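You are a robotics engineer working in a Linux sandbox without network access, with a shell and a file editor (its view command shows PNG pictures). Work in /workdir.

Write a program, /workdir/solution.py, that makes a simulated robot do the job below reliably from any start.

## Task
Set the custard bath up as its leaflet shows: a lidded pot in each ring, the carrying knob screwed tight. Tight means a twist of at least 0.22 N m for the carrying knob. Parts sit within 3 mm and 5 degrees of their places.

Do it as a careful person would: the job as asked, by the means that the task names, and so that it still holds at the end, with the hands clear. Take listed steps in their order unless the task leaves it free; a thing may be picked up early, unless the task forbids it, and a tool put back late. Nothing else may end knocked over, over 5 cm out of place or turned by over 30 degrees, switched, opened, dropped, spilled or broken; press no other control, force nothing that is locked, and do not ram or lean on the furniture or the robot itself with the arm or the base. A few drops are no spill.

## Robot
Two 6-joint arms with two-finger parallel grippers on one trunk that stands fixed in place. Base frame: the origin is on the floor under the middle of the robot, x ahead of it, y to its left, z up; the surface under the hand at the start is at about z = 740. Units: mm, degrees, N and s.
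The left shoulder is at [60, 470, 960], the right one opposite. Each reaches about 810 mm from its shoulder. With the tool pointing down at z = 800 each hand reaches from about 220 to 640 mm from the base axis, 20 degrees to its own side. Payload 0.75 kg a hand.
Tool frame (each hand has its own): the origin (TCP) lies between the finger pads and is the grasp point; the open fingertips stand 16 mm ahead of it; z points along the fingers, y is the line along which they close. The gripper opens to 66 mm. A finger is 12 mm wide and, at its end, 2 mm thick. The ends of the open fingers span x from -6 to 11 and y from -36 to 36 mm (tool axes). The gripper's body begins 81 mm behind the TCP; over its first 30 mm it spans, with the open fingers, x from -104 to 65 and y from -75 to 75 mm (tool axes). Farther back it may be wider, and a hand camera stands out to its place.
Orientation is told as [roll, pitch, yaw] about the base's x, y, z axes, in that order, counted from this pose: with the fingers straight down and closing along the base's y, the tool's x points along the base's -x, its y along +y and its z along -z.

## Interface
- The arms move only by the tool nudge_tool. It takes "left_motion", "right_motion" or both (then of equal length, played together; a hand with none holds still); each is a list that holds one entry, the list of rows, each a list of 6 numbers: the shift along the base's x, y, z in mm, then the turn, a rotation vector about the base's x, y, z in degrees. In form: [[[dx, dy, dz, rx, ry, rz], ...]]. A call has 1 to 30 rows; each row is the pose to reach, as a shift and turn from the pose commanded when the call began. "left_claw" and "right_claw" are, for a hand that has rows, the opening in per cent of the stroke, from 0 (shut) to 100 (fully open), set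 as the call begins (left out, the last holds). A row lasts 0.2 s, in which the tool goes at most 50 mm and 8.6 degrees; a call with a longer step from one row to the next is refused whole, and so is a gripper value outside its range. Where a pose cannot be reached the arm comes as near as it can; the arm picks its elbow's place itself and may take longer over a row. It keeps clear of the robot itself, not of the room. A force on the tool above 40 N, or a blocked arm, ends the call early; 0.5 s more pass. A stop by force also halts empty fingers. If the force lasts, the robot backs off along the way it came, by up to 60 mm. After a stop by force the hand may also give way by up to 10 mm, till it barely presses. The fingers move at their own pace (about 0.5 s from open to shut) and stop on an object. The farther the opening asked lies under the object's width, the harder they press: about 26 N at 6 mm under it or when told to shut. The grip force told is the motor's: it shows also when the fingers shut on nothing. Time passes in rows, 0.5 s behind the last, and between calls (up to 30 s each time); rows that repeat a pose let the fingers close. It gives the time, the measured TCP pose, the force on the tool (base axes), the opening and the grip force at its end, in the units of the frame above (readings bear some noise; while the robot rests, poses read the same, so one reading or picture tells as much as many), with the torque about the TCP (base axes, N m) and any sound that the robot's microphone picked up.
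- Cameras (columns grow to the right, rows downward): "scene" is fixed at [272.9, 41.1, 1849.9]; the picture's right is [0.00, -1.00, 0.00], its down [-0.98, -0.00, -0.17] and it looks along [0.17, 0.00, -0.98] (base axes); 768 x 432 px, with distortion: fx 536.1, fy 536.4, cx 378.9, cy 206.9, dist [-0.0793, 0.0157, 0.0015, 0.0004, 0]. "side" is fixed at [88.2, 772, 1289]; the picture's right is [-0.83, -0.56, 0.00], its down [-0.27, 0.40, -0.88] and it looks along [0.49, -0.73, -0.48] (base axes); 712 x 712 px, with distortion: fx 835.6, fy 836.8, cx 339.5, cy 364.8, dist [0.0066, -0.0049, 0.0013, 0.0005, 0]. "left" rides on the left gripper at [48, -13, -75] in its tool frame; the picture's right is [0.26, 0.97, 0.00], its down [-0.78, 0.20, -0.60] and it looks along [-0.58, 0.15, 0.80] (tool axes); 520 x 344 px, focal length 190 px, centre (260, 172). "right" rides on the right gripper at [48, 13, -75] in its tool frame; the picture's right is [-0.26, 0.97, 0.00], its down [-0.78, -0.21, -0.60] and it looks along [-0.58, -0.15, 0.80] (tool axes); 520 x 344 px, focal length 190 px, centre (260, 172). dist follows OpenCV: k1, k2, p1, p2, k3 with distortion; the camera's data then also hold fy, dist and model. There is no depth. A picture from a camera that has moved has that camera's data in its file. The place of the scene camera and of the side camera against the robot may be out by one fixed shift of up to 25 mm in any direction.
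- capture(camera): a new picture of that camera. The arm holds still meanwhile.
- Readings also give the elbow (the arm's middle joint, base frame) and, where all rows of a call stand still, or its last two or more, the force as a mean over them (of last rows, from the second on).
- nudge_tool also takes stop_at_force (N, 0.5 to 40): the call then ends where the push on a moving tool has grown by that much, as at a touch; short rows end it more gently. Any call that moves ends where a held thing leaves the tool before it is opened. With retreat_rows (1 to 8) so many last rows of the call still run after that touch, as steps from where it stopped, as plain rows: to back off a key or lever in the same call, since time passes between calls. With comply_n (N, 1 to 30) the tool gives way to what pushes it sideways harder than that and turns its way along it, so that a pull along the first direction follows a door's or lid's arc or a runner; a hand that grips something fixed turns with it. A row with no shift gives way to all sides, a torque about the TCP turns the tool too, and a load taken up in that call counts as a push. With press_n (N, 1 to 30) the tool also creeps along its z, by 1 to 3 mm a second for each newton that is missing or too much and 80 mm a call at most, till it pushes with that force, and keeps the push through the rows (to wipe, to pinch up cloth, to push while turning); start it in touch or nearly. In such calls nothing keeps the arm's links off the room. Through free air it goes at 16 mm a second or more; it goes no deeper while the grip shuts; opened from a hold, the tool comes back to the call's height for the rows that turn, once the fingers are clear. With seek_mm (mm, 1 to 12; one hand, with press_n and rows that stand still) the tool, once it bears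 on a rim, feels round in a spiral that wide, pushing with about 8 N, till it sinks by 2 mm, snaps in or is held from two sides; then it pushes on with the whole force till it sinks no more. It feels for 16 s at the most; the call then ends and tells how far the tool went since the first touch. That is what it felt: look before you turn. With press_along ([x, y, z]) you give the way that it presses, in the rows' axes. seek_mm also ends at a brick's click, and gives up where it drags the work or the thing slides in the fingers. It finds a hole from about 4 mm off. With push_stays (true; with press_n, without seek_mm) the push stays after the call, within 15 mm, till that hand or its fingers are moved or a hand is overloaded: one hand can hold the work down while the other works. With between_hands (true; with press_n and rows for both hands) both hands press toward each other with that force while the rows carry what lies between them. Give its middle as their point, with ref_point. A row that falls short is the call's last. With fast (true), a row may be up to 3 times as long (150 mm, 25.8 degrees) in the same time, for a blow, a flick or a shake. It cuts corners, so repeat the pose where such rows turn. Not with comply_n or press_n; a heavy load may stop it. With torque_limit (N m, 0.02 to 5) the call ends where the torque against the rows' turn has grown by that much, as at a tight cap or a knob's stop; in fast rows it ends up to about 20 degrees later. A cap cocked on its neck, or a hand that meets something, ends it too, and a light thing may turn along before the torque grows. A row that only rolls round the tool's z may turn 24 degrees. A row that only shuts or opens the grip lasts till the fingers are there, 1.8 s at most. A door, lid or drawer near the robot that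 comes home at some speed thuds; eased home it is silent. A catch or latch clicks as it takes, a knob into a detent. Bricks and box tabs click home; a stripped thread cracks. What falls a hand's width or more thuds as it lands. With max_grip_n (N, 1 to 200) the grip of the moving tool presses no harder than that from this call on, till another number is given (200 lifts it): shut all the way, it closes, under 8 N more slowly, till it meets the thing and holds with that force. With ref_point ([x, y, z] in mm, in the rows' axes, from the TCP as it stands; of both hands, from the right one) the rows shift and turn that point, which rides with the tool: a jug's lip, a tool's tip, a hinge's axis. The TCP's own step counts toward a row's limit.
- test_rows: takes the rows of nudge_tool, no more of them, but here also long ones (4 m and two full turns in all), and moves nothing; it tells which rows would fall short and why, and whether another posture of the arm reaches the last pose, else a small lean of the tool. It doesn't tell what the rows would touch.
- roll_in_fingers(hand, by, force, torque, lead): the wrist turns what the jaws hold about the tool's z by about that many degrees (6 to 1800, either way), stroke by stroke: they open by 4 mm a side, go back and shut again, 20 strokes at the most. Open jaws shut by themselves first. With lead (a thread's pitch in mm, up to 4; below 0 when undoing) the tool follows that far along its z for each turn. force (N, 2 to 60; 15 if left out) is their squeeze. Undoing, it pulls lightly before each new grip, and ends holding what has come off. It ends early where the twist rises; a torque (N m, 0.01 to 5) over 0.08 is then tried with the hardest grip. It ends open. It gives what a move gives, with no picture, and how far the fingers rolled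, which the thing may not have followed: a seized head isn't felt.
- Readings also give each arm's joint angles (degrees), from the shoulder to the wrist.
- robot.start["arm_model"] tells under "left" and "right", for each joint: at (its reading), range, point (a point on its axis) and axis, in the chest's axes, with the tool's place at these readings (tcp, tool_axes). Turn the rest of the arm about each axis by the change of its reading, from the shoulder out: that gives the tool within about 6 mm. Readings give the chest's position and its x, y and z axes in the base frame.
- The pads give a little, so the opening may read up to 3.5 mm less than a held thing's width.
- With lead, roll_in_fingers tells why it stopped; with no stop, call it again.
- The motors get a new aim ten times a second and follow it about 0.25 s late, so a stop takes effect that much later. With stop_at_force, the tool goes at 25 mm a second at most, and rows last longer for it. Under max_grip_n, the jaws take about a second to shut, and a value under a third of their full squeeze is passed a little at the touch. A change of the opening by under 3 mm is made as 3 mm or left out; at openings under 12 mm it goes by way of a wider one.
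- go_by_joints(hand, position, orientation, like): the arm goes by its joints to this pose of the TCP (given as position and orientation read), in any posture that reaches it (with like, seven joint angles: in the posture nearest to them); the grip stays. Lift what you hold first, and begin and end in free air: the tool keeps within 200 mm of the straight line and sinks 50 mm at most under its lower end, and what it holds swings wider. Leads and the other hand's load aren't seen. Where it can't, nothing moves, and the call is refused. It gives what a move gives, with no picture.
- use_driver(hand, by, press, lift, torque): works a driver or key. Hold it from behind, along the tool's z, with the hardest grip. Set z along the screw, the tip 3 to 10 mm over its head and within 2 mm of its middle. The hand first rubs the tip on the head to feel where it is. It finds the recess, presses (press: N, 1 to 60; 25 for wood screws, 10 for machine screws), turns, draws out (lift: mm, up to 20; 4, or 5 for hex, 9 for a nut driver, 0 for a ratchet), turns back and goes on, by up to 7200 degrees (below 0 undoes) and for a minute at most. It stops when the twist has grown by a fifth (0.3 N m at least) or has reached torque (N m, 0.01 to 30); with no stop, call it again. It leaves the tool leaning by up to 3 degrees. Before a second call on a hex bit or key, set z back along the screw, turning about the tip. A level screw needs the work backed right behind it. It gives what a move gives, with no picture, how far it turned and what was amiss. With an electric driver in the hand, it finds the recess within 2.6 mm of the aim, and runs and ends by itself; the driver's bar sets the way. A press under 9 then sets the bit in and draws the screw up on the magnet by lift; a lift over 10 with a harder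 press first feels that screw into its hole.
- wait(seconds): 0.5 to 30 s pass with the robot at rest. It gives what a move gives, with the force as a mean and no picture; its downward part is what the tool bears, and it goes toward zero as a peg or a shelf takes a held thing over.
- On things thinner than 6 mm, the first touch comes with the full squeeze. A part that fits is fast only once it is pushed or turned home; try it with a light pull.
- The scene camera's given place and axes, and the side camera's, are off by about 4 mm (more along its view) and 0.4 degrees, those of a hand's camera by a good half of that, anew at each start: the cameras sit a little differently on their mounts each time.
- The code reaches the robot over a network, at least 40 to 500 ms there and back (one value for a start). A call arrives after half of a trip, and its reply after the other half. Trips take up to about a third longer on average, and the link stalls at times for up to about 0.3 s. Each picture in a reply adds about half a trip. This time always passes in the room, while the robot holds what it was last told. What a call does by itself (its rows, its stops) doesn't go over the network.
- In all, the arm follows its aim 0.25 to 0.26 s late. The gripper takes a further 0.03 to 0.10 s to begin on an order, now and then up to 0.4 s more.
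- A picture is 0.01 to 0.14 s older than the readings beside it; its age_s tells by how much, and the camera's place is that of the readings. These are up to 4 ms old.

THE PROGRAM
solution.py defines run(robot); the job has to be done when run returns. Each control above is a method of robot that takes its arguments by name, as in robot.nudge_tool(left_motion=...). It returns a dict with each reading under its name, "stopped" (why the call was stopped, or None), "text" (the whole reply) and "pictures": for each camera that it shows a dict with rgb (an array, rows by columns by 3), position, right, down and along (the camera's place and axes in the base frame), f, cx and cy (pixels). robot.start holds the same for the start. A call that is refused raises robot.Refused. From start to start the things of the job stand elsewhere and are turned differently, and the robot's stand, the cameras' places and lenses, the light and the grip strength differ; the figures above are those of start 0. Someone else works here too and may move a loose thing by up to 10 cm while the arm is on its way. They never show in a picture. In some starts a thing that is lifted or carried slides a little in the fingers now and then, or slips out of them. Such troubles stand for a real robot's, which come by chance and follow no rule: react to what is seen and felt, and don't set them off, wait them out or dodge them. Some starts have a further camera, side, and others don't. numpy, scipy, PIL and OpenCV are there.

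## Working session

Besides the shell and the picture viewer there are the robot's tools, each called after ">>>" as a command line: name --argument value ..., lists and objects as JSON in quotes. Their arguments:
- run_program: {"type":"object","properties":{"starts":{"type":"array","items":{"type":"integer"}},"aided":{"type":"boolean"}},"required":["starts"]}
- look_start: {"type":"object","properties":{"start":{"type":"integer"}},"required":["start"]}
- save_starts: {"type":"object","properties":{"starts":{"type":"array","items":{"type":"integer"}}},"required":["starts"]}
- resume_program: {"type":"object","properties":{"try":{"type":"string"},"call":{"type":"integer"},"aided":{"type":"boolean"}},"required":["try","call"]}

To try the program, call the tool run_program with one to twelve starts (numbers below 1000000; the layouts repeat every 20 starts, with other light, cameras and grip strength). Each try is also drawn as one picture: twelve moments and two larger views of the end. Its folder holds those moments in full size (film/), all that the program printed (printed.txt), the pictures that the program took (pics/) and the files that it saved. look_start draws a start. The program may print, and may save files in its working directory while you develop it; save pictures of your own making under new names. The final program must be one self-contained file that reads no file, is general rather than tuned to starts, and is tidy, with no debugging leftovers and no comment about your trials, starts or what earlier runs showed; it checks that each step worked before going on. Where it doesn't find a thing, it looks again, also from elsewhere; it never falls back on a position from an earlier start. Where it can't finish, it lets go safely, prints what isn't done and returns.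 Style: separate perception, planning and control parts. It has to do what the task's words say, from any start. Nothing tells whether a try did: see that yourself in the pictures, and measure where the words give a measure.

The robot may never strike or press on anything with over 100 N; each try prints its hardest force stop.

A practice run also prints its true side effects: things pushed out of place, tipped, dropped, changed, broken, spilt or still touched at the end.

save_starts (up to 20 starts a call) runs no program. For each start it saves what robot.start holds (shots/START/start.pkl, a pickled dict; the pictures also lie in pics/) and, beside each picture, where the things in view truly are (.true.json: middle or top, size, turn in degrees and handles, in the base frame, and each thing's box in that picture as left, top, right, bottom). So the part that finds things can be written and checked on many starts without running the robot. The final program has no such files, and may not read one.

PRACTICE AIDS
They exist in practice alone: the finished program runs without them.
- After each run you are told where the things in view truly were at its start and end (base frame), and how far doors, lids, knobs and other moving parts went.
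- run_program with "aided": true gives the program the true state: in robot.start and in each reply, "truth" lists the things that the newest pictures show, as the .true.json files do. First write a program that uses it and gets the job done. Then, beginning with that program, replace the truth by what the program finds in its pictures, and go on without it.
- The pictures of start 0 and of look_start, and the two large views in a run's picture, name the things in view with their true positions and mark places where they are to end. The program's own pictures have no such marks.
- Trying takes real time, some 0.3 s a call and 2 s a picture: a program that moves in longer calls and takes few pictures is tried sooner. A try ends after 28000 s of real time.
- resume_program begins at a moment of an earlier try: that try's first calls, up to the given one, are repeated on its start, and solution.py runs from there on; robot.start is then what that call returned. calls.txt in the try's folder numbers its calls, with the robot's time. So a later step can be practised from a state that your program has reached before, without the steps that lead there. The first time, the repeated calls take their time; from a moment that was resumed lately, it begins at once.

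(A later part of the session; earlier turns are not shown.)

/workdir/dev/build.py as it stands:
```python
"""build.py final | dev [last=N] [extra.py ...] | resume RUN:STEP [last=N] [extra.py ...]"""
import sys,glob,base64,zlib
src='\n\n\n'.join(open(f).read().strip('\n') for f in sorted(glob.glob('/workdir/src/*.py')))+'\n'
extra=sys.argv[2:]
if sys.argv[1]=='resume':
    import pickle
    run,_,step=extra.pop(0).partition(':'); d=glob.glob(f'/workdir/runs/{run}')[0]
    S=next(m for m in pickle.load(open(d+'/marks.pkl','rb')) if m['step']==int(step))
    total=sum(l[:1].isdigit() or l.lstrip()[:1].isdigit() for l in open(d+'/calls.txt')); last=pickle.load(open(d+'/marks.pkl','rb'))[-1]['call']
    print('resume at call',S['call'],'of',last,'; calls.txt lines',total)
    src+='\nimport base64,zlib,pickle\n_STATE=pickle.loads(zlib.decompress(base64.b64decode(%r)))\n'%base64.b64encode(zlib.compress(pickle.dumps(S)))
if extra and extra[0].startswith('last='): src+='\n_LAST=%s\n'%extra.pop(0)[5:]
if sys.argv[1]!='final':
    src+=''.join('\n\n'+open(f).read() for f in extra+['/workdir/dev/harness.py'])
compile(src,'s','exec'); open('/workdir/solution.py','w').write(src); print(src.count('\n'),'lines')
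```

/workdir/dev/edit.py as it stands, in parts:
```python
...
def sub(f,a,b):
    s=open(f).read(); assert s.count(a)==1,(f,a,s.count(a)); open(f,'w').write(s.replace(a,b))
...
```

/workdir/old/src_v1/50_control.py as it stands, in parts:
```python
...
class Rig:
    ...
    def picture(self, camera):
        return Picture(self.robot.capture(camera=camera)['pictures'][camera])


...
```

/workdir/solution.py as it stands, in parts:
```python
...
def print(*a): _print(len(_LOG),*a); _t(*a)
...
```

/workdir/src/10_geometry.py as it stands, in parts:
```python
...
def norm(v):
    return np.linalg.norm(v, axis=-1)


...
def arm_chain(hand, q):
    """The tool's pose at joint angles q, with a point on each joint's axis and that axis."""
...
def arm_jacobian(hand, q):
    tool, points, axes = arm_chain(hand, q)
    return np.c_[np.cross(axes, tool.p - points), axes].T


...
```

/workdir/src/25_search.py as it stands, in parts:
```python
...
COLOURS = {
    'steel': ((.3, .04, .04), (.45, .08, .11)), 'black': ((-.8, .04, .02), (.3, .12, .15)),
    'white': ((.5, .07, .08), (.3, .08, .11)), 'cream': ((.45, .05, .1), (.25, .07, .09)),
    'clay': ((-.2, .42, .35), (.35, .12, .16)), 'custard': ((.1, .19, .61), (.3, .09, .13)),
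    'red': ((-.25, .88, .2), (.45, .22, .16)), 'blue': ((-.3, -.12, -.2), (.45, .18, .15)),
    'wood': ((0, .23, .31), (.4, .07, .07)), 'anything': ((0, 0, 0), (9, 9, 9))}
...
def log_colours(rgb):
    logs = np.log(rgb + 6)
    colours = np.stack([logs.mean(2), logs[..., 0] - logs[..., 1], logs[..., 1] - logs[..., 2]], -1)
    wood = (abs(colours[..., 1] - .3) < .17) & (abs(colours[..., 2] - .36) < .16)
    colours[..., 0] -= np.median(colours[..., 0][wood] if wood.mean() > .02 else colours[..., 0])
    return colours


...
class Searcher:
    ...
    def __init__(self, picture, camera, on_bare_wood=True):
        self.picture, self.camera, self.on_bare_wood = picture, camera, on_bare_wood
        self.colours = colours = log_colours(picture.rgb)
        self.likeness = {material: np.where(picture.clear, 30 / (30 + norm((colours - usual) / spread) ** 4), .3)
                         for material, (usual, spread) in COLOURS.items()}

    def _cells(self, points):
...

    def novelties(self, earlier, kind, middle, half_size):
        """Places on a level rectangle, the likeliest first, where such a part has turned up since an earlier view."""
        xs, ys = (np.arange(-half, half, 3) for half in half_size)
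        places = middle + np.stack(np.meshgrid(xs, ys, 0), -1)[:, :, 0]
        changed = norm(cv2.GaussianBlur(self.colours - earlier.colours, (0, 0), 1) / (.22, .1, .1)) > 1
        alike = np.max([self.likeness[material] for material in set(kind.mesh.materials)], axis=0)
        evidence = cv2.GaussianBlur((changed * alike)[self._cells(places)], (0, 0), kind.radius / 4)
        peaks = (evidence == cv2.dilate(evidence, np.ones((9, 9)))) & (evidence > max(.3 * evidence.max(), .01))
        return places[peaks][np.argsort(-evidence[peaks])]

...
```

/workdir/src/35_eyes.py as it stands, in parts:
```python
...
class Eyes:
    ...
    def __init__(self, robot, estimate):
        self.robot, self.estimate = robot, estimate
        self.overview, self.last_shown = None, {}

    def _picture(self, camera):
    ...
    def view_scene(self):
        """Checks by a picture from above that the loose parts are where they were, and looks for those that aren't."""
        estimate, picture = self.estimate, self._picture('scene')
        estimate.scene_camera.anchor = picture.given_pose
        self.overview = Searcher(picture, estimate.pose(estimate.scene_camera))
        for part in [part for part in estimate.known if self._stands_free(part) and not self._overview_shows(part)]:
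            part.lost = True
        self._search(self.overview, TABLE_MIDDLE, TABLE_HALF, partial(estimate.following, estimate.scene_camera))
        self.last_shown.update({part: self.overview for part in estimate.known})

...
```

```bash
cd /workdir && cat src/50_control.py src/55_handling.py
```

```text
# ======================================================================================================
# Control: moving the soft arms to where they should truly be
# ======================================================================================================

READ_SIGNS = {'left': np.array([-1, 1, 1, -1, 1, -1]), 'right': np.ones(6)}
LONGEST_ROW, WIDEST_ROW, WIDEST_ROLL = 49., 8.4 * DEG, 23.5 * DEG
# How far each joint stays behind its aim: by friction, and for each unit of the arm's weight by sag and more friction.
FRICTION = np.array([.11, .39, .22, .09, .15, .17]) * DEG
LOAD_SAG = np.array([0, -.59, -.55, -.35, -.4, 0]) * DEG
LOAD_FRICTION = np.array([0, .26, .18, .1, .3, 0]) * DEG


def reading_of(reply, hand):
    axes = Rotation.from_euler('xyz', reply[hand + '_orientation'], degrees=True).as_matrix() @ FINGERS_DOWN
    return Pose(reply[hand + '_position'], axes)


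class Rig:
    """The link to the robot. Every reply passes through here and keeps the estimate up to date."""

    def __init__(self, robot, estimate):
        self.robot, self.estimate = robot, estimate
        self._note(robot.start)

    def _note(self, reply):
        self.readings = reply
        for hand in HANDS:
            self.estimate.note_reading(hand, joints_for(hand, reading_of(reply, hand)), reply[hand + '_gripper_width'])

    def call(self, name, **arguments):
        self._note(getattr(self.robot, name)(**arguments))
        return self.readings


class Arm:
    """One arm. A joint sags under the arm's weight and stops short by its friction, so each aim leads by both."""

    def __init__(self, rig, hand):
        self.rig, self.estimate, self.hand = rig, rig.estimate, hand
        self.aim = reading_of(rig.readings, hand)
        self.friction, self.sag = FRICTION.copy(), np.zeros(6)
        self.grasped = None     # the kind of part that the fingers last shut on

    @property
    def joints(self):
        return self.estimate.joints[self.hand]

    @property
    def tool(self):
        return self.estimate.tool(self.hand)

    @property
    def opening(self):
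        return self.estimate.openings[self.hand]

    @property
    def twist(self):
        """The torque, in N m, that resists a roll about the tool's z."""
        return -self.tool.R[:, 2] @ self.rig.readings[self.hand + '_ft_torque']

    def _lead(self, joints, sense=0):
        """The aim at which the joints come to these readings, if they arrive in this sense."""
        load = weight_torques(self.hand, joints)
        lead = self.sag + LOAD_SAG * load + sense * (self.friction + LOAD_FRICTION * abs(load))
        return np.clip(joints + lead, JOINT_LOW, JOINT_HIGH)

    def start_at(self, joints):
        """Goes to a posture by an absolute order, after which the robot's own aim is known."""
        aim = tool_at(self.hand, joints)
        angles = Rotation.from_matrix(aim.R @ FINGERS_DOWN).as_euler('xyz', degrees=True)
        self.rig.call('go_by_joints', hand=self.hand, position=aim.p.tolist(), orientation=angles.tolist(),
                      like=np.insert(joints * READ_SIGNS[self.hand] / DEG, 2, 0).tolist())
        self.aim = aim

    def send(self, aims, opening=None, **options):
        """Runs through the aims; gives why the robot stopped early, or None."""
        rows = []
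        for start, end in zip([self.aim] + aims, aims):
            only_rolls = norm(end.p - start.p) + norm(end.R[:, 2] - start.R[:, 2]) < 1e-6
            rows += poses_between(start, end, LONGEST_ROW, WIDEST_ROLL if only_rolls else WIDEST_ROW)
        if opening is not None:
            options[self.hand + '_claw'] = float(np.clip(100 * opening / FULL_OPENING, 0, 100))
        for first in range(0, len(rows), 20):
            batch = rows[first:first + 20]
            motion = [(self.aim.step_to(pose) / np.repeat([1, DEG], 3)).tolist() for pose in batch]
            reply = self.rig.call('nudge_tool', **{self.hand + '_motion': [motion]}, **options)
            self.aim = batch[-1]
            if reply['stopped'] or 'out of reach' in reply['text']:
                self.start_at(self._lead(self.joints))
                return reply['stopped'] or 'out of reach'
        return None

    def follow(self, path, free=True, **options):
        """Moves through a path of joint readings and ends with slack joints, which then don't creep.

        A move through free air also improves the figures for sag and friction.
        """
        start, aims, sense = self.joints, [], np.zeros(6)
        for before, joints in zip([start] + path, path):
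            sense = np.clip(sense + (joints - before) / (.05 * DEG), -1, 1)
            aims.append(self._lead(joints, sense))
        aims += [aims[-1], self._lead(path[-1])]
        stopped = self.send([tool_at(self.hand, joints) for joints in aims], **options)
        if free and not stopped:
            short = np.clip(path[-1] - self.joints, -.5 * DEG, .5 * DEG)
            self.sag += .12 * short
            self.friction = np.maximum(self.friction + .07 * short * sense, 0)
        return stopped

    def through(self, poses, **options):
        """Moves the tool through true poses, one a row."""
        return self.follow([self.estimate.joints_to_reach(self.hand, pose) for pose in poses], **options)

    def line(self, goal, pace=12., **options):
        """Moves the tool straight to a true pose, by `pace` mm a row."""
        return self.through(poses_between(self.tool, goal, pace, 5 * DEG), **options)

    def swing(self, joints, pace=30.):
        """Turns all joints evenly to new readings."""
        count = int(np.max(abs(joints - self.joints) * JOINT_LEVERS) / pace) + 2
        return self.follow([self.joints + (joints - self.joints) * share for share in eased(count)])

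    def haul(self, goal, strain):
        """Moves a load that drags. `strain` is how far the joints lag under it; gives the new lag."""
        path = [self.estimate.joints_to_reach(self.hand, pose) + strain
                for pose in poses_between(self.tool, goal, 6, 5 * DEG)]
        self.follow(path, free=False)
        return np.clip(path[-1] - self.joints, -12 * DEG, 12 * DEG)

    def roll(self, angle, pace, **options):
        """Turns the wrist's last joint alone, by `pace` a row."""
        count = int(abs(angle) / pace) + 1
        return self.send([self.aim @ Pose(R=turn_z(angle * (i + 1) / count)) for i in range(count)], **options)

    def slacken(self):
        """Stops pressing on whatever the tool touches."""
        self.send([tool_at(self.hand, self._lead(self.joints))] * 2)

    def set_fingers(self, opening):
        self.send([self.aim] * 4, opening)
@dataclass
class Seat:
    """Where a part belongs: at an offset from another part.

    It has to go down by `depth` from its first touch. It sits right within `play` in height and `slack` sideways.
    """
    base: Part
    offset: np.ndarray
    depth: float
    slack: float
    play: float = 2.5

    def pose(self, estimate):
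        return estimate.pose(self.base).upright() @ Pose(self.offset)


class Handler:
    """Takes, carries and sets down parts under the eyes' guidance."""

    def __init__(self, rig, eyes):
        self.eyes, self.estimate = eyes, rig.estimate
        self.arms = {hand: Arm(rig, hand) for hand in HANDS}

    # -- empty hands

    def rise(self, arm, height):
        height = min(height, headroom(arm.hand, tool_at(arm.hand, arm.joints)))
        if height > 3:
            arm.line(arm.tool.shifted(UP * height), 8 if height < 40 else 16)

    def _swing_over(self, arm, joints):
        self.rise(arm, CLEAR_Z - arm.tool.p[2])
        for posture in travel_postures(arm.hand, arm.joints, joints, Obstacles.of(self.estimate)):
            if abs(posture - arm.joints).max() > 1.5 * DEG and arm.swing(posture):
                raise Trouble(f'the {arm.hand} arm was stopped on its way')

    def park(self, but=None):
        for hand, arm in self.arms.items():
            if arm is not but and abs(arm.joints - rest_joints(hand)).max() > 10 * DEG:
                self._swing_over(arm, rest_joints(hand))

    def travel(self, arm, joints):
        self.park(but=arm)
        self._swing_over(arm, joints)

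    def hover_over(self, arm, goal, height):
        """Takes an empty hand to a place above a tool pose."""
        lifted = goal.shifted(UP * min(height, headroom(arm.hand, goal) - 20))
        self.travel(arm, raised(arm.hand, self.estimate.joints_to_reach(arm.hand, lifted), goal.p[2] + height))

    def viewpoints(self, place, distance, hands=HANDS):
        """Takes an open hand to one view of a place after the other, and yields that hand at each."""
        hand, tools = viewing_tools(hands, place, distance, Obstacles.of(self.estimate))
        arm = self.arms[hand]
        for tool in tools:
            self.travel(arm, self.estimate.joints_to_reach(hand, tool))
            if arm.opening < FULL_OPENING - 4:
                arm.set_fingers(FULL_OPENING)
            yield hand

    def expect(self, arm, *groups):
        """Looks from a hand and insists on seeing each group of parts."""
        for group, seen in zip(groups, self.eyes.look(arm.hand, *groups)):
            if not seen:
                raise Unseen(group[0])

    def reach(self, arm, goal, name):
        """Goes the last way to a tool pose, which nothing should be in."""
        for tolerance in (1.6, 3, 4):
            arm.line(goal, 7)
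            miss = norm(arm.tool(PAD) - goal(PAD))
            if not tolerance < miss < 7:
                break
        if miss > tolerance:
            raise Trouble(f'something stops the fingers at the {name}')

    def approach(self, part, hold, yaw, opening, stand_off=0.):
        """Brings the open fingers into a hold on a resting part, or that far short of it."""
        kind, estimate, arm = hold.kind, self.estimate, self.arms[hold.hand]
        group = estimate.bath if kind is PAN else [part]
        estimate.loosen(group, doubt(3, 0, 0, 2))
        first, (*_, radius, top), middle = estimate.pose(part), kind.columns[0], UP * kind.grip_height
        clear = top - kind.grip_height + radius * np.sin(first.stance().tilt) + 8
        in_part = first.inverse @ hold.tool(first.stance(), yaw)

        def goal(height):
            pose = estimate.pose(part)
            if first.tilt > SLIGHT_TILT:
                tool = pose @ in_part
                away = unit(UP / 2 - tool.R[:, 1] * tool.R[2, 1] / 2 - tool.R[:, 2])
            else:
                tool = hold.tool(Pose(pose(middle) - middle), yaw + (kind is HOLDER) * wrap(pose.yaw - first.yaw))
                away = UP
            return tool.shifted(away * min(height, headroom(arm.hand, tool)) - stand_off * heading(yaw))

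        self.hover_over(arm, goal(0), clear + 60)
        self.eyes.look(arm.hand, group)
        arm.line(goal(clear + 35), opening=opening)
        self.expect(arm, group)
        arm.line(goal(clear + 6))
        self.expect(arm, group)
        self.reach(arm, goal(0), kind.name)
        return arm

    def pinch(self, arm, kind):
        arm.set_fingers(0)
        if abs(arm.opening - kind.grip_width) > 4:
            arm.set_fingers(approach_opening(kind))
            raise Trouble(f'the fingers missed the {kind.name}')
        arm.grasped = kind

    # -- hands that hold a part

    def grasp(self, arm, part, kind):
        self.pinch(arm, kind)
        pose, across = self.estimate.pose(part), arm.tool.R[:, 1]
        centred = pose.shifted(across * (across @ (arm.tool.p - pose(UP * kind.grip_height))))
        self.estimate.put(part, centred, doubt(1, 1, 1.5, 4 if kind is KNOB else 1.5), hand=arm.hand)

    def holds(self, arm, part):
        """Whether the part is still between the fingers. If not, it counts as fallen."""
        if part.hand and arm.opening < arm.grasped.grip_width - 10:
            self.estimate.note_fall(part)
        return not part.lost

    def _hold(self, arm, part):
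        if not self.holds(arm, part):
            raise Trouble(f'the {part.kind.name} slipped out of the fingers')
        return Hold(arm.hand, arm.grasped, self.estimate.grip(part))

    def _check_hold(self, arm, part, *others):
        self._hold(arm, part)
        self.expect(arm, [part], *others)
        return self._hold(arm, part)

    def take(self, part, hold, yaw):
        arm = self.approach(part, hold, yaw, approach_opening(hold.kind))
        self.grasp(arm, part, hold.kind)
        self.rise(arm, LIFT_OFF)
        self.estimate.note_load(arm.hand, 2)
        self._check_hold(arm, part)
        return arm

    def _carry(self, arm, part, ends):
        """Carries a held part to the best of some tool poses, and gives that pose."""
        for _ in range(3):
            path = first_path(self._hold(arm, part), arm.tool, ends, Obstacles.of(self.estimate, [part]))
            if not path:
                raise Trouble(f'there is no way to carry the {part.kind.name} as it is held')
            if not arm.through(path):
                return path[-1]
        raise Trouble(f'the {arm.hand} arm was stopped as it carried the {part.kind.name}')

    def bring(self, arm, part, seat):
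        """Carries a held part to just above its seat."""
        obstacles = Obstacles.of(self.estimate, [part])
        self._carry(arm, part, self._hold(arm, part).arrivals(seat.pose(self.estimate), obstacles, seat.depth + HOVER))

    def _tool_over(self, arm, part, seat, yaw, height):
        """The tool pose in which a held part is at a height over its seat."""
        pose = seat.pose(self.estimate)
        if part.kind is HOLDER:
            yaw += wrap(pose.yaw - yaw, HOLDER.period)
        return self._hold(arm, part).tool(Pose(pose.p + UP * height), yaw)

    def offset(self, part, seat):
        return self.estimate.pose(part).p - seat.pose(self.estimate).p

    def _line_up(self, arm, part, seat, yaw):
        """Looks and corrects until the held part hangs straight, just above its seat."""
        self._check_hold(arm, part)
        for _ in range(3):
            arm.line(self._tool_over(arm, part, seat, yaw, seat.depth + 5), 6)
            self._check_hold(arm, part, self.estimate.bath)
            if norm(self.offset(part, seat)[:2]) < 1.8 and self.estimate.pose(part).tilt < 2 * DEG:
                return

    def _sink(self, arm, part, seat, yaw):
        """Lets a held part down in short stretches, so that it never presses hard. Gives whether it got home.

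        A soft arm that is held up slides outward and the way it leans, so the aim keeps a little to the other side.
        """
        height = seat.depth + 2
        outward = unit((arm.tool.p - SHOULDER[arm.hand]) * (1, 1, 0))
        back = -.4 * outward - 2 * arm.tool.R[:, 2] * (1, 1, 0)
        while height > 0:
            height -= 9 if height > seat.depth - 30 else 17
            height = height if height > 3 else -2
            arm.line(self._tool_over(arm, part, seat, yaw, height).shifted(back), 5, free=False)
            if self.offset(part, seat)[2] > height + 4.5:
                return False
        return True

    def lower(self, arm, part, seat):
        """Lets a held part down into its seat; where it catches or lands off centre, lifts it and tries again."""
        estimate, yaw = self.estimate, self.estimate.pose(part).yaw
        for tries in range(5):
            self._line_up(arm, part, seat, yaw)
            home = self._sink(arm, part, seat, yaw)
            self._hold(arm, part)
            estimate.note_load(arm.hand)
            estimate.loosen(estimate.bath, doubt(1.5, 0, 0, 1 if home else 3.5))
            estimate.loosen([part], GRIP_SLIDE * (.15 if home else .5), arm.tool @ Pose(PAD))
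            self.eyes.look(arm.hand, [part], estimate.bath)
            offset = self.offset(part, seat)
            if home and abs(offset[2]) < seat.play and norm(offset[:2]) < seat.slack * (.75 + .1 * tries):
                return
            self.rise(arm, seat.depth + 14 - offset[2])
            self._hold(arm, part)
            estimate.loosen([part], GRIP_SLIDE * .5, arm.tool @ Pose(PAD))
        raise Trouble(f'the {part.kind.name} does not go down into its place')

    def release(self, arm, part):
        arm.slacken()
        pose = self.estimate.pose(part)
        pose = pose.upright() if pose.tilt < SLIGHT_TILT else pose
        arm.set_fingers(arm.grasped.grip_width + RELEASE_GAP)
        self.estimate.put(part, pose, doubt(1.2, 1.5, 1.5, 3), self.estimate.riding(arm.hand, pose.p))
        self.estimate.note_load(arm.hand, 2)

    def leave(self, arm, part):
        """Lets go of a part and draws back. Unless it is then seen where it was left, it counts as fallen."""
        self.release(arm, part)
        for _ in range(2):
            self.rise(arm, 30)
            if self.eyes.look(arm.hand, [part], self.estimate.bath)[0]:
                return
            self.estimate.loosen([part], doubt(2, 4, 6, 0))
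        self.estimate.note_fall(part)

    def resting_spots(self, part, taker=None):
        obstacles = Obstacles.of(self.estimate, [part])
        return resting_spots(part.kind, self.estimate.pose(part).p, obstacles, self.eyes.overview.roughness, taker)

    def put_aside(self, arm, part, spots):
        """Puts a held part down at one of the spots, on the table or on a board, whichever it meets there."""
        ends = landings(self._hold(arm, part), arm.tool, spots, Obstacles.of(self.estimate, [part]))
        tool = self._carry(arm, part, ends).shifted(-LANDING * UP)
        for height in (BOARD_Z - TABLE_Z - 4, -3):
            arm.line(tool.shifted(UP * height), 5, free=False)
            if arm.tool.p[2] > tool.p[2] + height + 2.2:
                break
        self._hold(arm, part)
        leaning = self.estimate.pose(part).tilt > SLIGHT_TILT
        self.leave(arm, part)
        if leaning:
            self.estimate.note_fall(part)

    def let_down(self, arm, part):
        """Lowers a held part until it rests on whatever is below it, and lets go."""
        goal = arm.tool
        while TABLE_Z < goal.p[2] > arm.tool.p[2] - 3:
            goal = goal.shifted(UP * -7)
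            arm.line(goal, 5, free=False)
        self.leave(arm, part)

    # -- the pan

    def slide_pan(self, arm, spot, short):
        """Slides the pan, which the fingers are on, to a spot or so much short of it."""
        estimate, pan = self.estimate, self.estimate.first(PAN)
        first, strain = arm.tool, np.zeros(6)
        ahead = unit(spot - estimate.pose(pan).p)
        for _ in range(14):
            way = (spot - estimate.pose(pan).p) * (1, 1, 0)
            if way @ ahead < short:
                return
            before, stride = arm.tool(PAD), unit(way) * min(norm(way), 50)
            strain = arm.haul(first.shifted((before - first(PAD)) * (1, 1, 0) + stride), strain)
            estimate.shift(estimate.bath, (arm.tool(PAD) - before) * (1, 1, 0))
            estimate.loosen(estimate.bath, doubt(3, 0, 0, 4), Pose(arm.tool(PAD)))
            estimate.note_load(arm.hand, 2)
            self.expect(arm, estimate.bath)
        raise Trouble('the pan does not slide')

    def leave_pan(self, arm):
        self.estimate.note_load(arm.hand, 3)
        self.estimate.loosen(self.estimate.bath, doubt(2, 0, 0, 2))
        self.rise(arm, 80)
        self.expect(arm, self.estimate.bath)
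```

```bash
cd /workdir && cat src/60_job.py
```

```text
# ======================================================================================================
# The job
# ======================================================================================================

POST_SEATS = {TRIVET: 5., SLEEVE: 32., HOLDER: 47.}     # heights above the pan's foot
KNOB_STARTED, KNOB_HOME = 120., 113.
POT_SEAT, LID_SEAT = -32.4, 52.3                        # heights above the holder's foot and the pot's
FIRM_TWIST, LEAST_TWIST = .42, .33                      # N m as read, which includes the wrist's own friction
STROKE_END = 150 * DEG
ATTEMPTS = 6
BEARABLE_COSTS = (4, 8, 14, np.inf)                     # how much worse than the best a hold may be, try by try


class Job:
    """The steps of the leaflet. Each one can be begun again after trouble."""

    def __init__(self, robot):
        self.refusal = robot.Refused
        self.estimate = Estimate()
        self.eyes = Eyes(robot, self.estimate)
        self.handler = Handler(Rig(robot, self.estimate), self.eyes)
        self.pan, self.holder, self.knob = map(self.estimate.first, (PAN, HOLDER, KNOB))
        self.pan_home, self.pots, self.lids = None, [], {}

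    def steps(self):
        yield 'get the arms ready', self.prepare
        yield 'find the pan', self.sight_pan
        yield 'draw the pan within reach', self.draw_pan_near
        for kind, height in POST_SEATS.items():
            yield f'put the {kind.name} on the post', partial(self.fit, kind, self.post_seat(height))
        yield 'start the knob on its thread', self.start_knob
        yield 'screw the knob tight', self.tighten_knob
        for number in range(4):
            yield f'set pot {number + 1} in its ring', self.fit_pot
        for number in range(4):
            yield f'put the lid on pot {number + 1}', partial(self.fit_lid, number)
        yield 'look the bath over', self.inspect
        yield 'slide the pan back to where it stood', self.push_pan_back
        yield 'take the hands clear', self.handler.park

    def attempt(self, step):
        unseen = []
        for left in reversed(range(ATTEMPTS)):
            try:
                self.free_hands()
                return step()
            except (Trouble, self.refusal) as trouble:
                if not left:
                    raise
                print(f'{trouble}; trying again')
                if isinstance(trouble, Unseen) and trouble.part is not self.pan and not trouble.part.hand:
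                    if trouble.part in unseen:
                        self.estimate.note_fall(trouble.part)
                    unseen.append(trouble.part)

    def free_hands(self):
        """Puts a held part aside, or else straight down."""
        for part in self.estimate.parts:
            arm = self.handler.arms.get(part.hand)
            if arm:
                with suppress(Trouble):
                    self.handler.put_aside(arm, part, self.handler.resting_spots(part))
            if part.hand:
                self.handler.let_down(arm, part)

    # -- finding the parts

    def prepare(self):
        for hand, arm in self.handler.arms.items():
            arm.start_at(rest_joints(hand))
            if not self.eyes.calibrate(hand):
                arm.roll(60 * DEG, WIDEST_ROLL)
                self.eyes.calibrate(hand)

    def sight_pan(self):
        """Views the whole pan from both hands, which also shows how far their readings are out."""
        self.survey(PAN)
        for hand in HANDS:
            views = self.handler.viewpoints(self.estimate.pose(self.pan)(UP * 40), 160, [hand])
            if not any([self.eyes.look(hand, [self.pan])[0] for _ in views]):
                raise Unseen(self.pan)
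        self.pan_home = self.estimate.pose(self.pan).p

    def loose(self, kind):
        return [part for part in self.estimate.known if part.kind is kind and not part.fitted]

    def survey(self, kind):
        """Finds what has moved or fallen, and gives the loose parts of a kind."""
        def missing():
            return PAN if self.pan.lost else None if self.loose(kind) else kind

        self.handler.park()
        self.eyes.view_scene()
        for part in self.estimate.parts:
            if part.fallen or (part.lost and part.kind is missing() and part is not self.pan):
                self.find_fallen(part)
        for hand, arm in self.handler.arms.items():
            for posture in search_postures(hand):
                if missing():
                    self.handler.travel(arm, posture)
                    self.eyes.search_below(hand)
        if missing():
            raise Trouble(f'the {missing().name} is nowhere to be seen')
        return self.loose(kind)

    def find_fallen(self, part):
        """Takes a close look at one lead after the other, until the part is surely found."""
        kind, estimate, obstacles, best = part.kind, self.estimate, Obstacles.of(self.estimate), FAIR_CLOSE_SCORE
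        for lead in self.eyes.leads(part):
            beneath = obstacles.lift_needed(np.array([(*lead[:2], TABLE_Z)]), kind.radius, 0)
            levels = TABLE_Z + np.arange(4, max(beneath, 0) + 12, 16)
            with suppress(Trouble):
                viewpoints = self.handler.viewpoints(np.r_[lead[:2], levels.mean() + 20], 75 + kind.radius)
                hands, views = zip(*[(hand, self.eyes.close_view(hand, part)) for hand in viewpoints])
                seen = self.eyes.make_out(part, views, lead, levels)
                if seen.score > best:
                    best = seen.score
                    estimate.put(part, seen.pose, doubt(1.5, 2, 3, 3), estimate.riding(hands[-1], seen.pose.p))
            if best > SURE_CLOSE_SCORE:
                break
        part.fallen = False

    # -- the pan

    def draw_pan_near(self):
        self.survey(PAN)
        pose = self.estimate.pose(self.pan)
        spot = work_spot(pose, Obstacles.of(self.estimate, self.estimate.bath))
        if min(norm(WORK_SPOT - pose.p), norm(spot - pose.p)) < 40:
            return
        hold, yaw = choose_rim_grip(pose.p, spot, Obstacles.of(self.estimate, [self.pan]))
        arm = self.handler.approach(self.pan, hold, yaw, approach_opening(PAN))
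        self.handler.pinch(arm, PAN)
        try:
            self.handler.slide_pan(arm, spot, short=8)
        finally:
            arm.slacken()
            arm.set_fingers(PAN.grip_width + RELEASE_GAP)
        self.handler.leave_pan(arm)

    def push_pan_back(self):
        self.survey(PAN)
        place = self.estimate.pose(self.pan).p
        if norm(self.pan_home - place) < 35:
            return
        hold, yaw = choose_push(place, self.pan_home, Obstacles.of(self.estimate, [self.pan]))
        arm = self.handler.approach(self.pan, hold, yaw, FULL_OPENING, STAND_OFF)
        arm.line(arm.tool.shifted(STAND_OFF * heading(yaw)), 3, free=False)
        try:
            self.handler.slide_pan(arm, self.pan_home, short=22)
        finally:
            arm.line(arm.tool.shifted(-15 * heading(yaw)), free=False)
        self.handler.leave_pan(arm)

    # -- parts that are set in place

    def nearest(self, kind, seat):
        return min(self.survey(kind), key=lambda part: norm(self.handler.offset(part, seat)))

    def fetch(self, part, seat):
        """Brings a part above its seat, and gives the arm and the part.

        Where no hold does well for that, the part is first put down within easy reach of the hand that can seat it.
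        """
        handler, estimate, kind, rise = self.handler, self.estimate, part.kind, seat.depth + HOVER
        for bearable in BEARABLE_COSTS:
            pose, end, obstacles = estimate.pose(part), seat.pose(estimate), Obstacles.of(estimate, [part])
            direct, detour = best_seating(kind, pose, end, rise, obstacles), []
            least, hand = easiest_seating(kind, end, rise, obstacles)
            if direct[0] >= least + bearable:
                spots = handler.resting_spots(part, hand if pose.tilt < 30 * DEG else None)
                detour = possible([best_detour(kind, pose, spots, obstacles)])
            arm = handler.take(part, *cheapest(detour or [direct], f'no hand can take the {kind.name} where it is'))
            if not detour:
                handler.bring(arm, part, seat)
                return arm, part
            handler.put_aside(arm, part, spots)
            self.draw_pan_near()
            part = self.nearest(kind, seat) if part.lost else part
        raise Trouble(f'no hand can bring the {kind.name} to its place')

    def post_seat(self, height):
        return Seat(self.pan, UP * height, POST_TOP - height, slack=6)

    def sits(self, part, seat):
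        offset, tilt = self.handler.offset(part, seat), self.estimate.pose(part).tilt
        return (not part.lost and abs(offset[2]) < seat.play and norm(offset[:2]) < seat.slack
                and tilt < (8 if seat.base is self.pan else 4) * DEG)

    def fit(self, kind, seat):
        """Sets the nearest loose part of a kind into a seat, and checks how it sits."""
        handler, estimate, part = self.handler, self.estimate, self.nearest(kind, seat)
        if not self.sits(part, seat):
            arm, part = self.fetch(part, seat)
            handler.lower(arm, part, seat)
            handler.leave(arm, part)
        if not self.sits(part, seat):
            raise Trouble(f'the {kind.name} does not sit right')
        aside = handler.offset(part, seat) * (1, 1, 0) * (seat.base is not self.pan)
        pose = Pose(seat.pose(estimate).p + aside, turn_z(estimate.pose(part).yaw))
        estimate.put(part, pose, doubt(.4, .6, .4, 1), estimate.following(self.pan, pose.p))
        part.fitted = True
        return part

    def fit_pot(self):
        """Fills the farthest free ring. The pot's play in it makes up for half of the holder's play on the post."""
        holder, pots = self.estimate.pose(self.holder), [self.estimate.pose(pot).p for pot in self.pots]
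        free = [ring for ring in RING_CENTRES if all(norm((holder(ring) - pot)[:2]) > POT.radius for pot in pots)]
        ring = max(free, key=lambda ring: norm(holder(ring) - SHOULDER['right']))
        askew = np.clip(wrap(self.estimate.pose(self.pan).yaw - holder.yaw, HOLDER.period), -3 * DEG, 3 * DEG)
        seat = Seat(self.holder, turn_z(askew / 2) @ ring + UP * POT_SEAT, 3 - POT_SEAT, slack=2.6)
        self.pots.append(self.fit(POT, seat))

    def fit_lid(self, number):
        self.lids[number] = self.fit(LID, Seat(self.pots[number], UP * LID_SEAT, 6, slack=3))

    def inspect(self):
        """Looks from above whether every lid is still on its pot, and puts back those that aren't."""
        groups = [[lid] for lid in self.lids.values()]
        self.estimate.loosen(self.estimate.bath, doubt(1.5, 0, 0, 1))
        seen = [self.eyes.look(hand, *groups)
                for hand in self.handler.viewpoints(self.estimate.pose(self.pan)(UP * 80), 130)]
        for (number, lid), there in zip(list(self.lids.items()), np.any(seen, axis=0)):
            if not there:
                self.estimate.note_fall(lid)
                self.fit_lid(number)

    # -- the knob

    def start_knob(self):
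        """Sets the knob on the stud, gives it a first turn and tries with a light pull whether the thread has it."""
        handler, seat = self.handler, replace(self.post_seat(KNOB_STARTED), play=2)
        arm, knob = self.fetch(self.nearest(KNOB, seat), seat)
        arm.roll(-STROKE_END - arm.joints[5], 16 * DEG)
        handler.lower(arm, knob, seat)
        cocked = arm.roll(2 * STROKE_END, 12 * DEG, torque_limit=.2)
        before = arm.tool
        arm.line(before.shifted(UP * 6), free=False)
        if arm.tool.p[2] > before.p[2] + 3.5:
            handler.rise(arm, 20)
            raise Trouble('the thread did not take the knob')
        arm.line(before, free=False)
        if cocked:
            arm.roll(-STROKE_END - arm.joints[5], 8 * DEG, torque_limit=.3)
            handler.rise(arm, 20)
            raise Trouble('the knob binds on its first turn')
        handler.release(arm, knob)
        knob.fitted = True

    def tighten_knob(self):
        handler, estimate, knob, seat = self.handler, self.estimate, self.knob, self.post_seat(KNOB_HOME)
        arm = min(handler.arms.values(), key=lambda arm: norm(arm.tool.p - estimate.pose(knob).p))
        hold = rolling_hold(arm.hand)
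        for _ in range(14):
            arm.roll(-STROKE_END - arm.joints[5], WIDEST_ROLL)
            estimate.loosen(estimate.bath, doubt(1, 0, 0, 1.5))
            handler.expect(arm, estimate.bath)
            place = seat.pose(estimate).p + UP * np.clip(handler.offset(knob, seat)[2], 0, KNOB_STARTED - KNOB_HOME)
            handler.reach(arm, hold.tool(Pose(place), (arm.tool @ hold.grip).yaw), KNOB.name)
            handler.grasp(arm, knob, KNOB)
            twist = self.snug(arm) if arm.roll(2 * STROKE_END, 8 * DEG, torque_limit=.15) else 0
            handler.release(arm, knob)
            if twist > LEAST_TWIST:
                estimate.loosen(estimate.bath, doubt(1, 0, 0, 6))
                handler.expect(arm, estimate.bath)
                if handler.offset(knob, seat)[2] > seat.play:
                    raise Trouble('the knob binds before it is home')
                return
        raise Trouble('the knob does not come tight')

    def snug(self, arm):
        """Turns the seated knob on by degrees, bearing down so that the pan stays put. Gives the twist reached."""
        arm.line(arm.tool.shifted(UP * -6), free=False)
        twists = [0]
        while max(twists) < FIRM_TWIST and len(twists) < 22:
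            arm.roll(DEG, .4 * DEG)
            twists.append(arm.twist)
        return max(twists)


def run(robot):
    job = Job(robot)
    steps = list(job.steps())
    try:
        while steps:
            job.attempt(steps[0][1])
            steps.pop(0)
    except Exception as trouble:
        print(f'Giving up: {trouble}. Not done: {"; ".join(name for name, _ in steps)}.')
        with suppress(Trouble, robot.Refused):
            job.free_hands()
            job.handler.park()
```

```bash
cd /workdir && cat dev/lib.py; ls dev
```

```text
"""loads src/*.py as one module plus dev helpers"""
import glob,sys,types,pickle
def source(upto='99'): return '\n\n\n'.join(open(f).read().strip('\n') for f in sorted(glob.glob('/workdir/src/*.py')) if f.split('/')[-1][:2]<=upto)+'\n'
for _f in sorted(glob.glob('/workdir/src/*.py')): exec(compile(open(_f).read(),_f,'exec'),globals())
np.set_printoptions(precision=2,suppress=True,linewidth=200)
def read_pose(h,r): return Pose(r[h+'_position'],Rotation.from_euler('xyz',r[h+'_orientation'],degrees=True).as_matrix()@FINGERS_DOWN)
def overlay(E,h,pic,found=None,s=2,cam=None):
    im=cv2.resize(pic.rgb.astype(np.uint8),None,fx=s,fy=s,interpolation=cv2.INTER_CUBIC)[...,::-1].copy()
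    cs,_=cv2.findContours(cv2.resize(pic.clear,None,fx=s,fy=s,interpolation=cv2.INTER_NEAREST),cv2.RETR_LIST,cv2.CHAIN_APPROX_SIMPLE); cv2.drawContours(im,cs,-1,(255,128,0),1)
    cam=cam or E.camera(h)
    for p in E.known:
        rel=cam.inverse@E.pose(p)
        if rel.p[2]<10: continue
        P,T,sh=edge_samples(pic,p.kind.mesh,rel,E.bodies(cam,[p]))
        f=(found or {}).get(p); c=(0,255,0) if f else (255,255,0) if f is None else (0,0,255)
        for u in pic.project(rel(P)): cv2.circle(im,tuple(((u+.5)*s-.5).round().astype(int)),1 if s>2 else 0,c,-1 if s>2 else 2)
    return im
NAMES={'water bath pan':PAN,'perforated steel trivet':TRIVET,'spacer sleeve':SLEEVE,'four-ring pot holder':HOLDER,'carrying knob':KNOB,'custard pot':POT,'pot lid':LID}
KINDS={k.name:k for k in STOCK}
def restore(d):
    E=Estimate(); E.mean=d['mean'].copy(); E.covariance=np.float64(d['cov']); E.joints=dict(d['joints']); E.openings=dict(d['openings']); E.mounts={h:Pose(*m) for h,m in d['mounts'].items()}
    for q,(p,R,h,f,l) in zip(E.parts+[E.scene_camera],d['parts']): q.anchor=Pose(p,R); q.hand=h; q.fitted=f; q.lost=l
    return E
def runlog(n):
    f=sorted(glob.glob(f'/workdir/runs/{n if "_" in n else n+"*"}/log.pkl'))[-1]; return pickle.load(open(f,'rb'))
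a.png
b.png
base.py
build.py
c.png
cache
calls.py
cams.pkl
col.py
crop.py
crops.py
ctl.py
dims.py
edit.py
fin.py
fing.pkl
fing0.py
fing1.py
fing2.py
fitkin.py
gaps.py
geo.pkl
geo.py
geo2.py
geo3.py
gr.py
harness.py
jit.py
kin.py
lib.py
lie.py
mo.py
mont.py
mount.py
ov.py
ov0.png
ov1.png
overview.py
ovs.png
ovside.py
plan.py
reg.py
sink.py
stair.py
t.py
t1.py
t2.py
t3.py
t4.py
t5.py
t6.py
tw.py
tw2.py
x_body.py
x_ctl.py
x_drop.py
x_knob.py
x_pots.py
x_side.py
zoom.py
```

```bash
cd /workdir/dev && cat edit.py && python - <<'E'
from edit import *
import inspect
f='25_search.py'
sub(f,"""        self.colours = colours = log_colours(picture.rgb)
        self.likeness = {material: np.where(picture.clear, 30 / (30 + norm((colours - usual) / spread) ** 4), .3)
                         for material, (usual, spread) in COLOURS.items()}
""","""        self.colours = log_colours(picture.rgb)
        self.likeness = {name: np.where(picture.clear, likeness_to(name, self.colours), .3) for name in COLOURS}
""")
sub(f,"""@dataclass
class Sighting:""","""def likeness_to(material, colours):
    usual, spread = np.float32(COLOURS[material])
    return 30 / (30 + norm((colours - usual) / spread) ** 4)


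@dataclass
class Sighting:""")
sub(f,"def novelties(self, earlier, kind, middle, half_size):","def novelties(self, earlier_colours, kind, middle, half_size):")
sub(f,"self.colours - earlier.colours","self.colours - earlier_colours")
sub('35_eyes.py',"{part: self.overview for part in estimate.known}","{part: self.overview.colours for part in estimate.known}")
sub('35_eyes.py',"""        self.overview, self.last_shown = None, {}
""","""        self.overview = None    # the latest view from above
        self.last_shown = {}    # for each part, the colours of the latest such view in which its place was known
""")
E
python replay.py 023_start20; cd ..; awk 'length>120 {print FILENAME": "FNR}' src/*.py
```

```text
import os; os.chdir('/workdir/src')
def sub(f,a,b):
    s=open(f).read(); assert s.count(a)==1,(f,a,s.count(a)); open(f,'w').write(s.replace(a,b))
def between(f,a,b,new):
    s=open(f).read(); assert s.count(a)==1,(f,a,s.count(a)); i=s.index(a); j=s.index(b,i+1) if b else len(s); open(f,'w').write(s[:i]+new+s[j:])
base 85
1 go_by_joints rss 86 peak 86 worst diff 0.000
3 go_by_joints rss 90 peak 129 worst diff 0.000
6 nudge_tool rss 175 peak 186 worst diff 0.000
32 nudge_tool rss 187 peak 202 worst diff 0.000
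85 nudge_tool rss 212 peak 229 worst diff 0.000
100 capture rss 212 peak 229 worst diff 0.000
200 nudge_tool rss 209 peak 229 worst diff 0.000
300 nudge_tool rss 209 peak 229 worst diff 0.000
400 capture rss 209 peak 229 worst diff 0.000
500 nudge_tool rss 204 peak 229 worst diff 0.000
calls 550 peak 229 worst diff 0.000
```

```bash
cd /workdir && python dev/build.py final && cat > dev/unused.py <<'E'
import ast,re,collections
src=open('/workdir/solution.py').read(); T=ast.parse(src)
loads=collections.Counter(n.id for n in ast.walk(T) if isinstance(n,ast.Name) and isinstance(n.ctx,ast.Load))
attrs=collections.Counter(n.attr for n in ast.walk(T) if isinstance(n,ast.Attribute) and isinstance(n.ctx,ast.Load))
for n in ast.walk(T):
    if isinstance(n,(ast.FunctionDef,ast.ClassDef)) and not n.name.startswith('__') and not loads[n.name]+attrs[n.name]: print('unused def',n.name)
    if isinstance(n,ast.Attribute) and isinstance(n.ctx,ast.Store) and not attrs[n.attr]: print('unused attr',n.attr)
    if isinstance(n,ast.FunctionDef):
        L={m.id for m in ast.walk(n) if isinstance(m,ast.Name) and isinstance(m.ctx,ast.Load)}
        S={m.id for m in ast.walk(n) if isinstance(m,ast.Name) and isinstance(m.ctx,ast.Store)}|{a.arg for a in n.args.args}
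        for v in S-L-{'_','self','cls'}: print('unused local',n.name,v)
for n in T.body:
    if isinstance(n,ast.Assign):
        for m in ast.walk(n):
            if isinstance(m,ast.Name) and isinstance(m.ctx,ast.Store) and not loads[m.id] and m.id!='_': print('unused const',m.id)
    if isinstance(n,(ast.Import,ast.ImportFrom)):
        for a in n.names:
            if not loads[a.asname or a.name]: print('unused import',a.name)
for i,l in enumerate(src.split('\n'),1):
    if re.search(r'\b(truth|trial|debug|TODO|run \d|start \d|open\(|pickle)\b',l): print(i,l)
E
python dev/unused.py
```

```text
2264 lines
unused local weight_torques points
unused def run
748 # How far an arm's readings may be from the truth: joint offsets, bending under the arm's weight, the hand's
```

```bash
cd /workdir/dev && python - <<'E'
from edit import *
s=open('10_geometry.py').read()
a="""    tool, points, axes = arm_chain(hand, q)
    pull ="""
if a in s: sub('10_geometry.py',a,"""    tool, _, axes = arm_chain(hand, q)
    pull =""")
E
cd /workdir && python dev/build.py final && python dev/unused.py && rm -rf old/src_v33 && cp -r src old/src_v33 && cp solution.py old/solution_v33.py; tail -15 solution.py
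```

```text
2264 lines
unused def run
748 # How far an arm's readings may be from the truth: joint offsets, bending under the arm's weight, the hand's
        return max(twists)


def run(robot):
    job = Job(robot)
    steps = list(job.steps())
    try:
        while steps:
            job.attempt(steps[0][1])
            steps.pop(0)
    except Exception as trouble:
        print(f'Giving up: {trouble}. Not done: {"; ".join(name for name, _ in steps)}.')
        with suppress(Trouble, robot.Refused):
            job.free_hands()
            job.handler.park()
```

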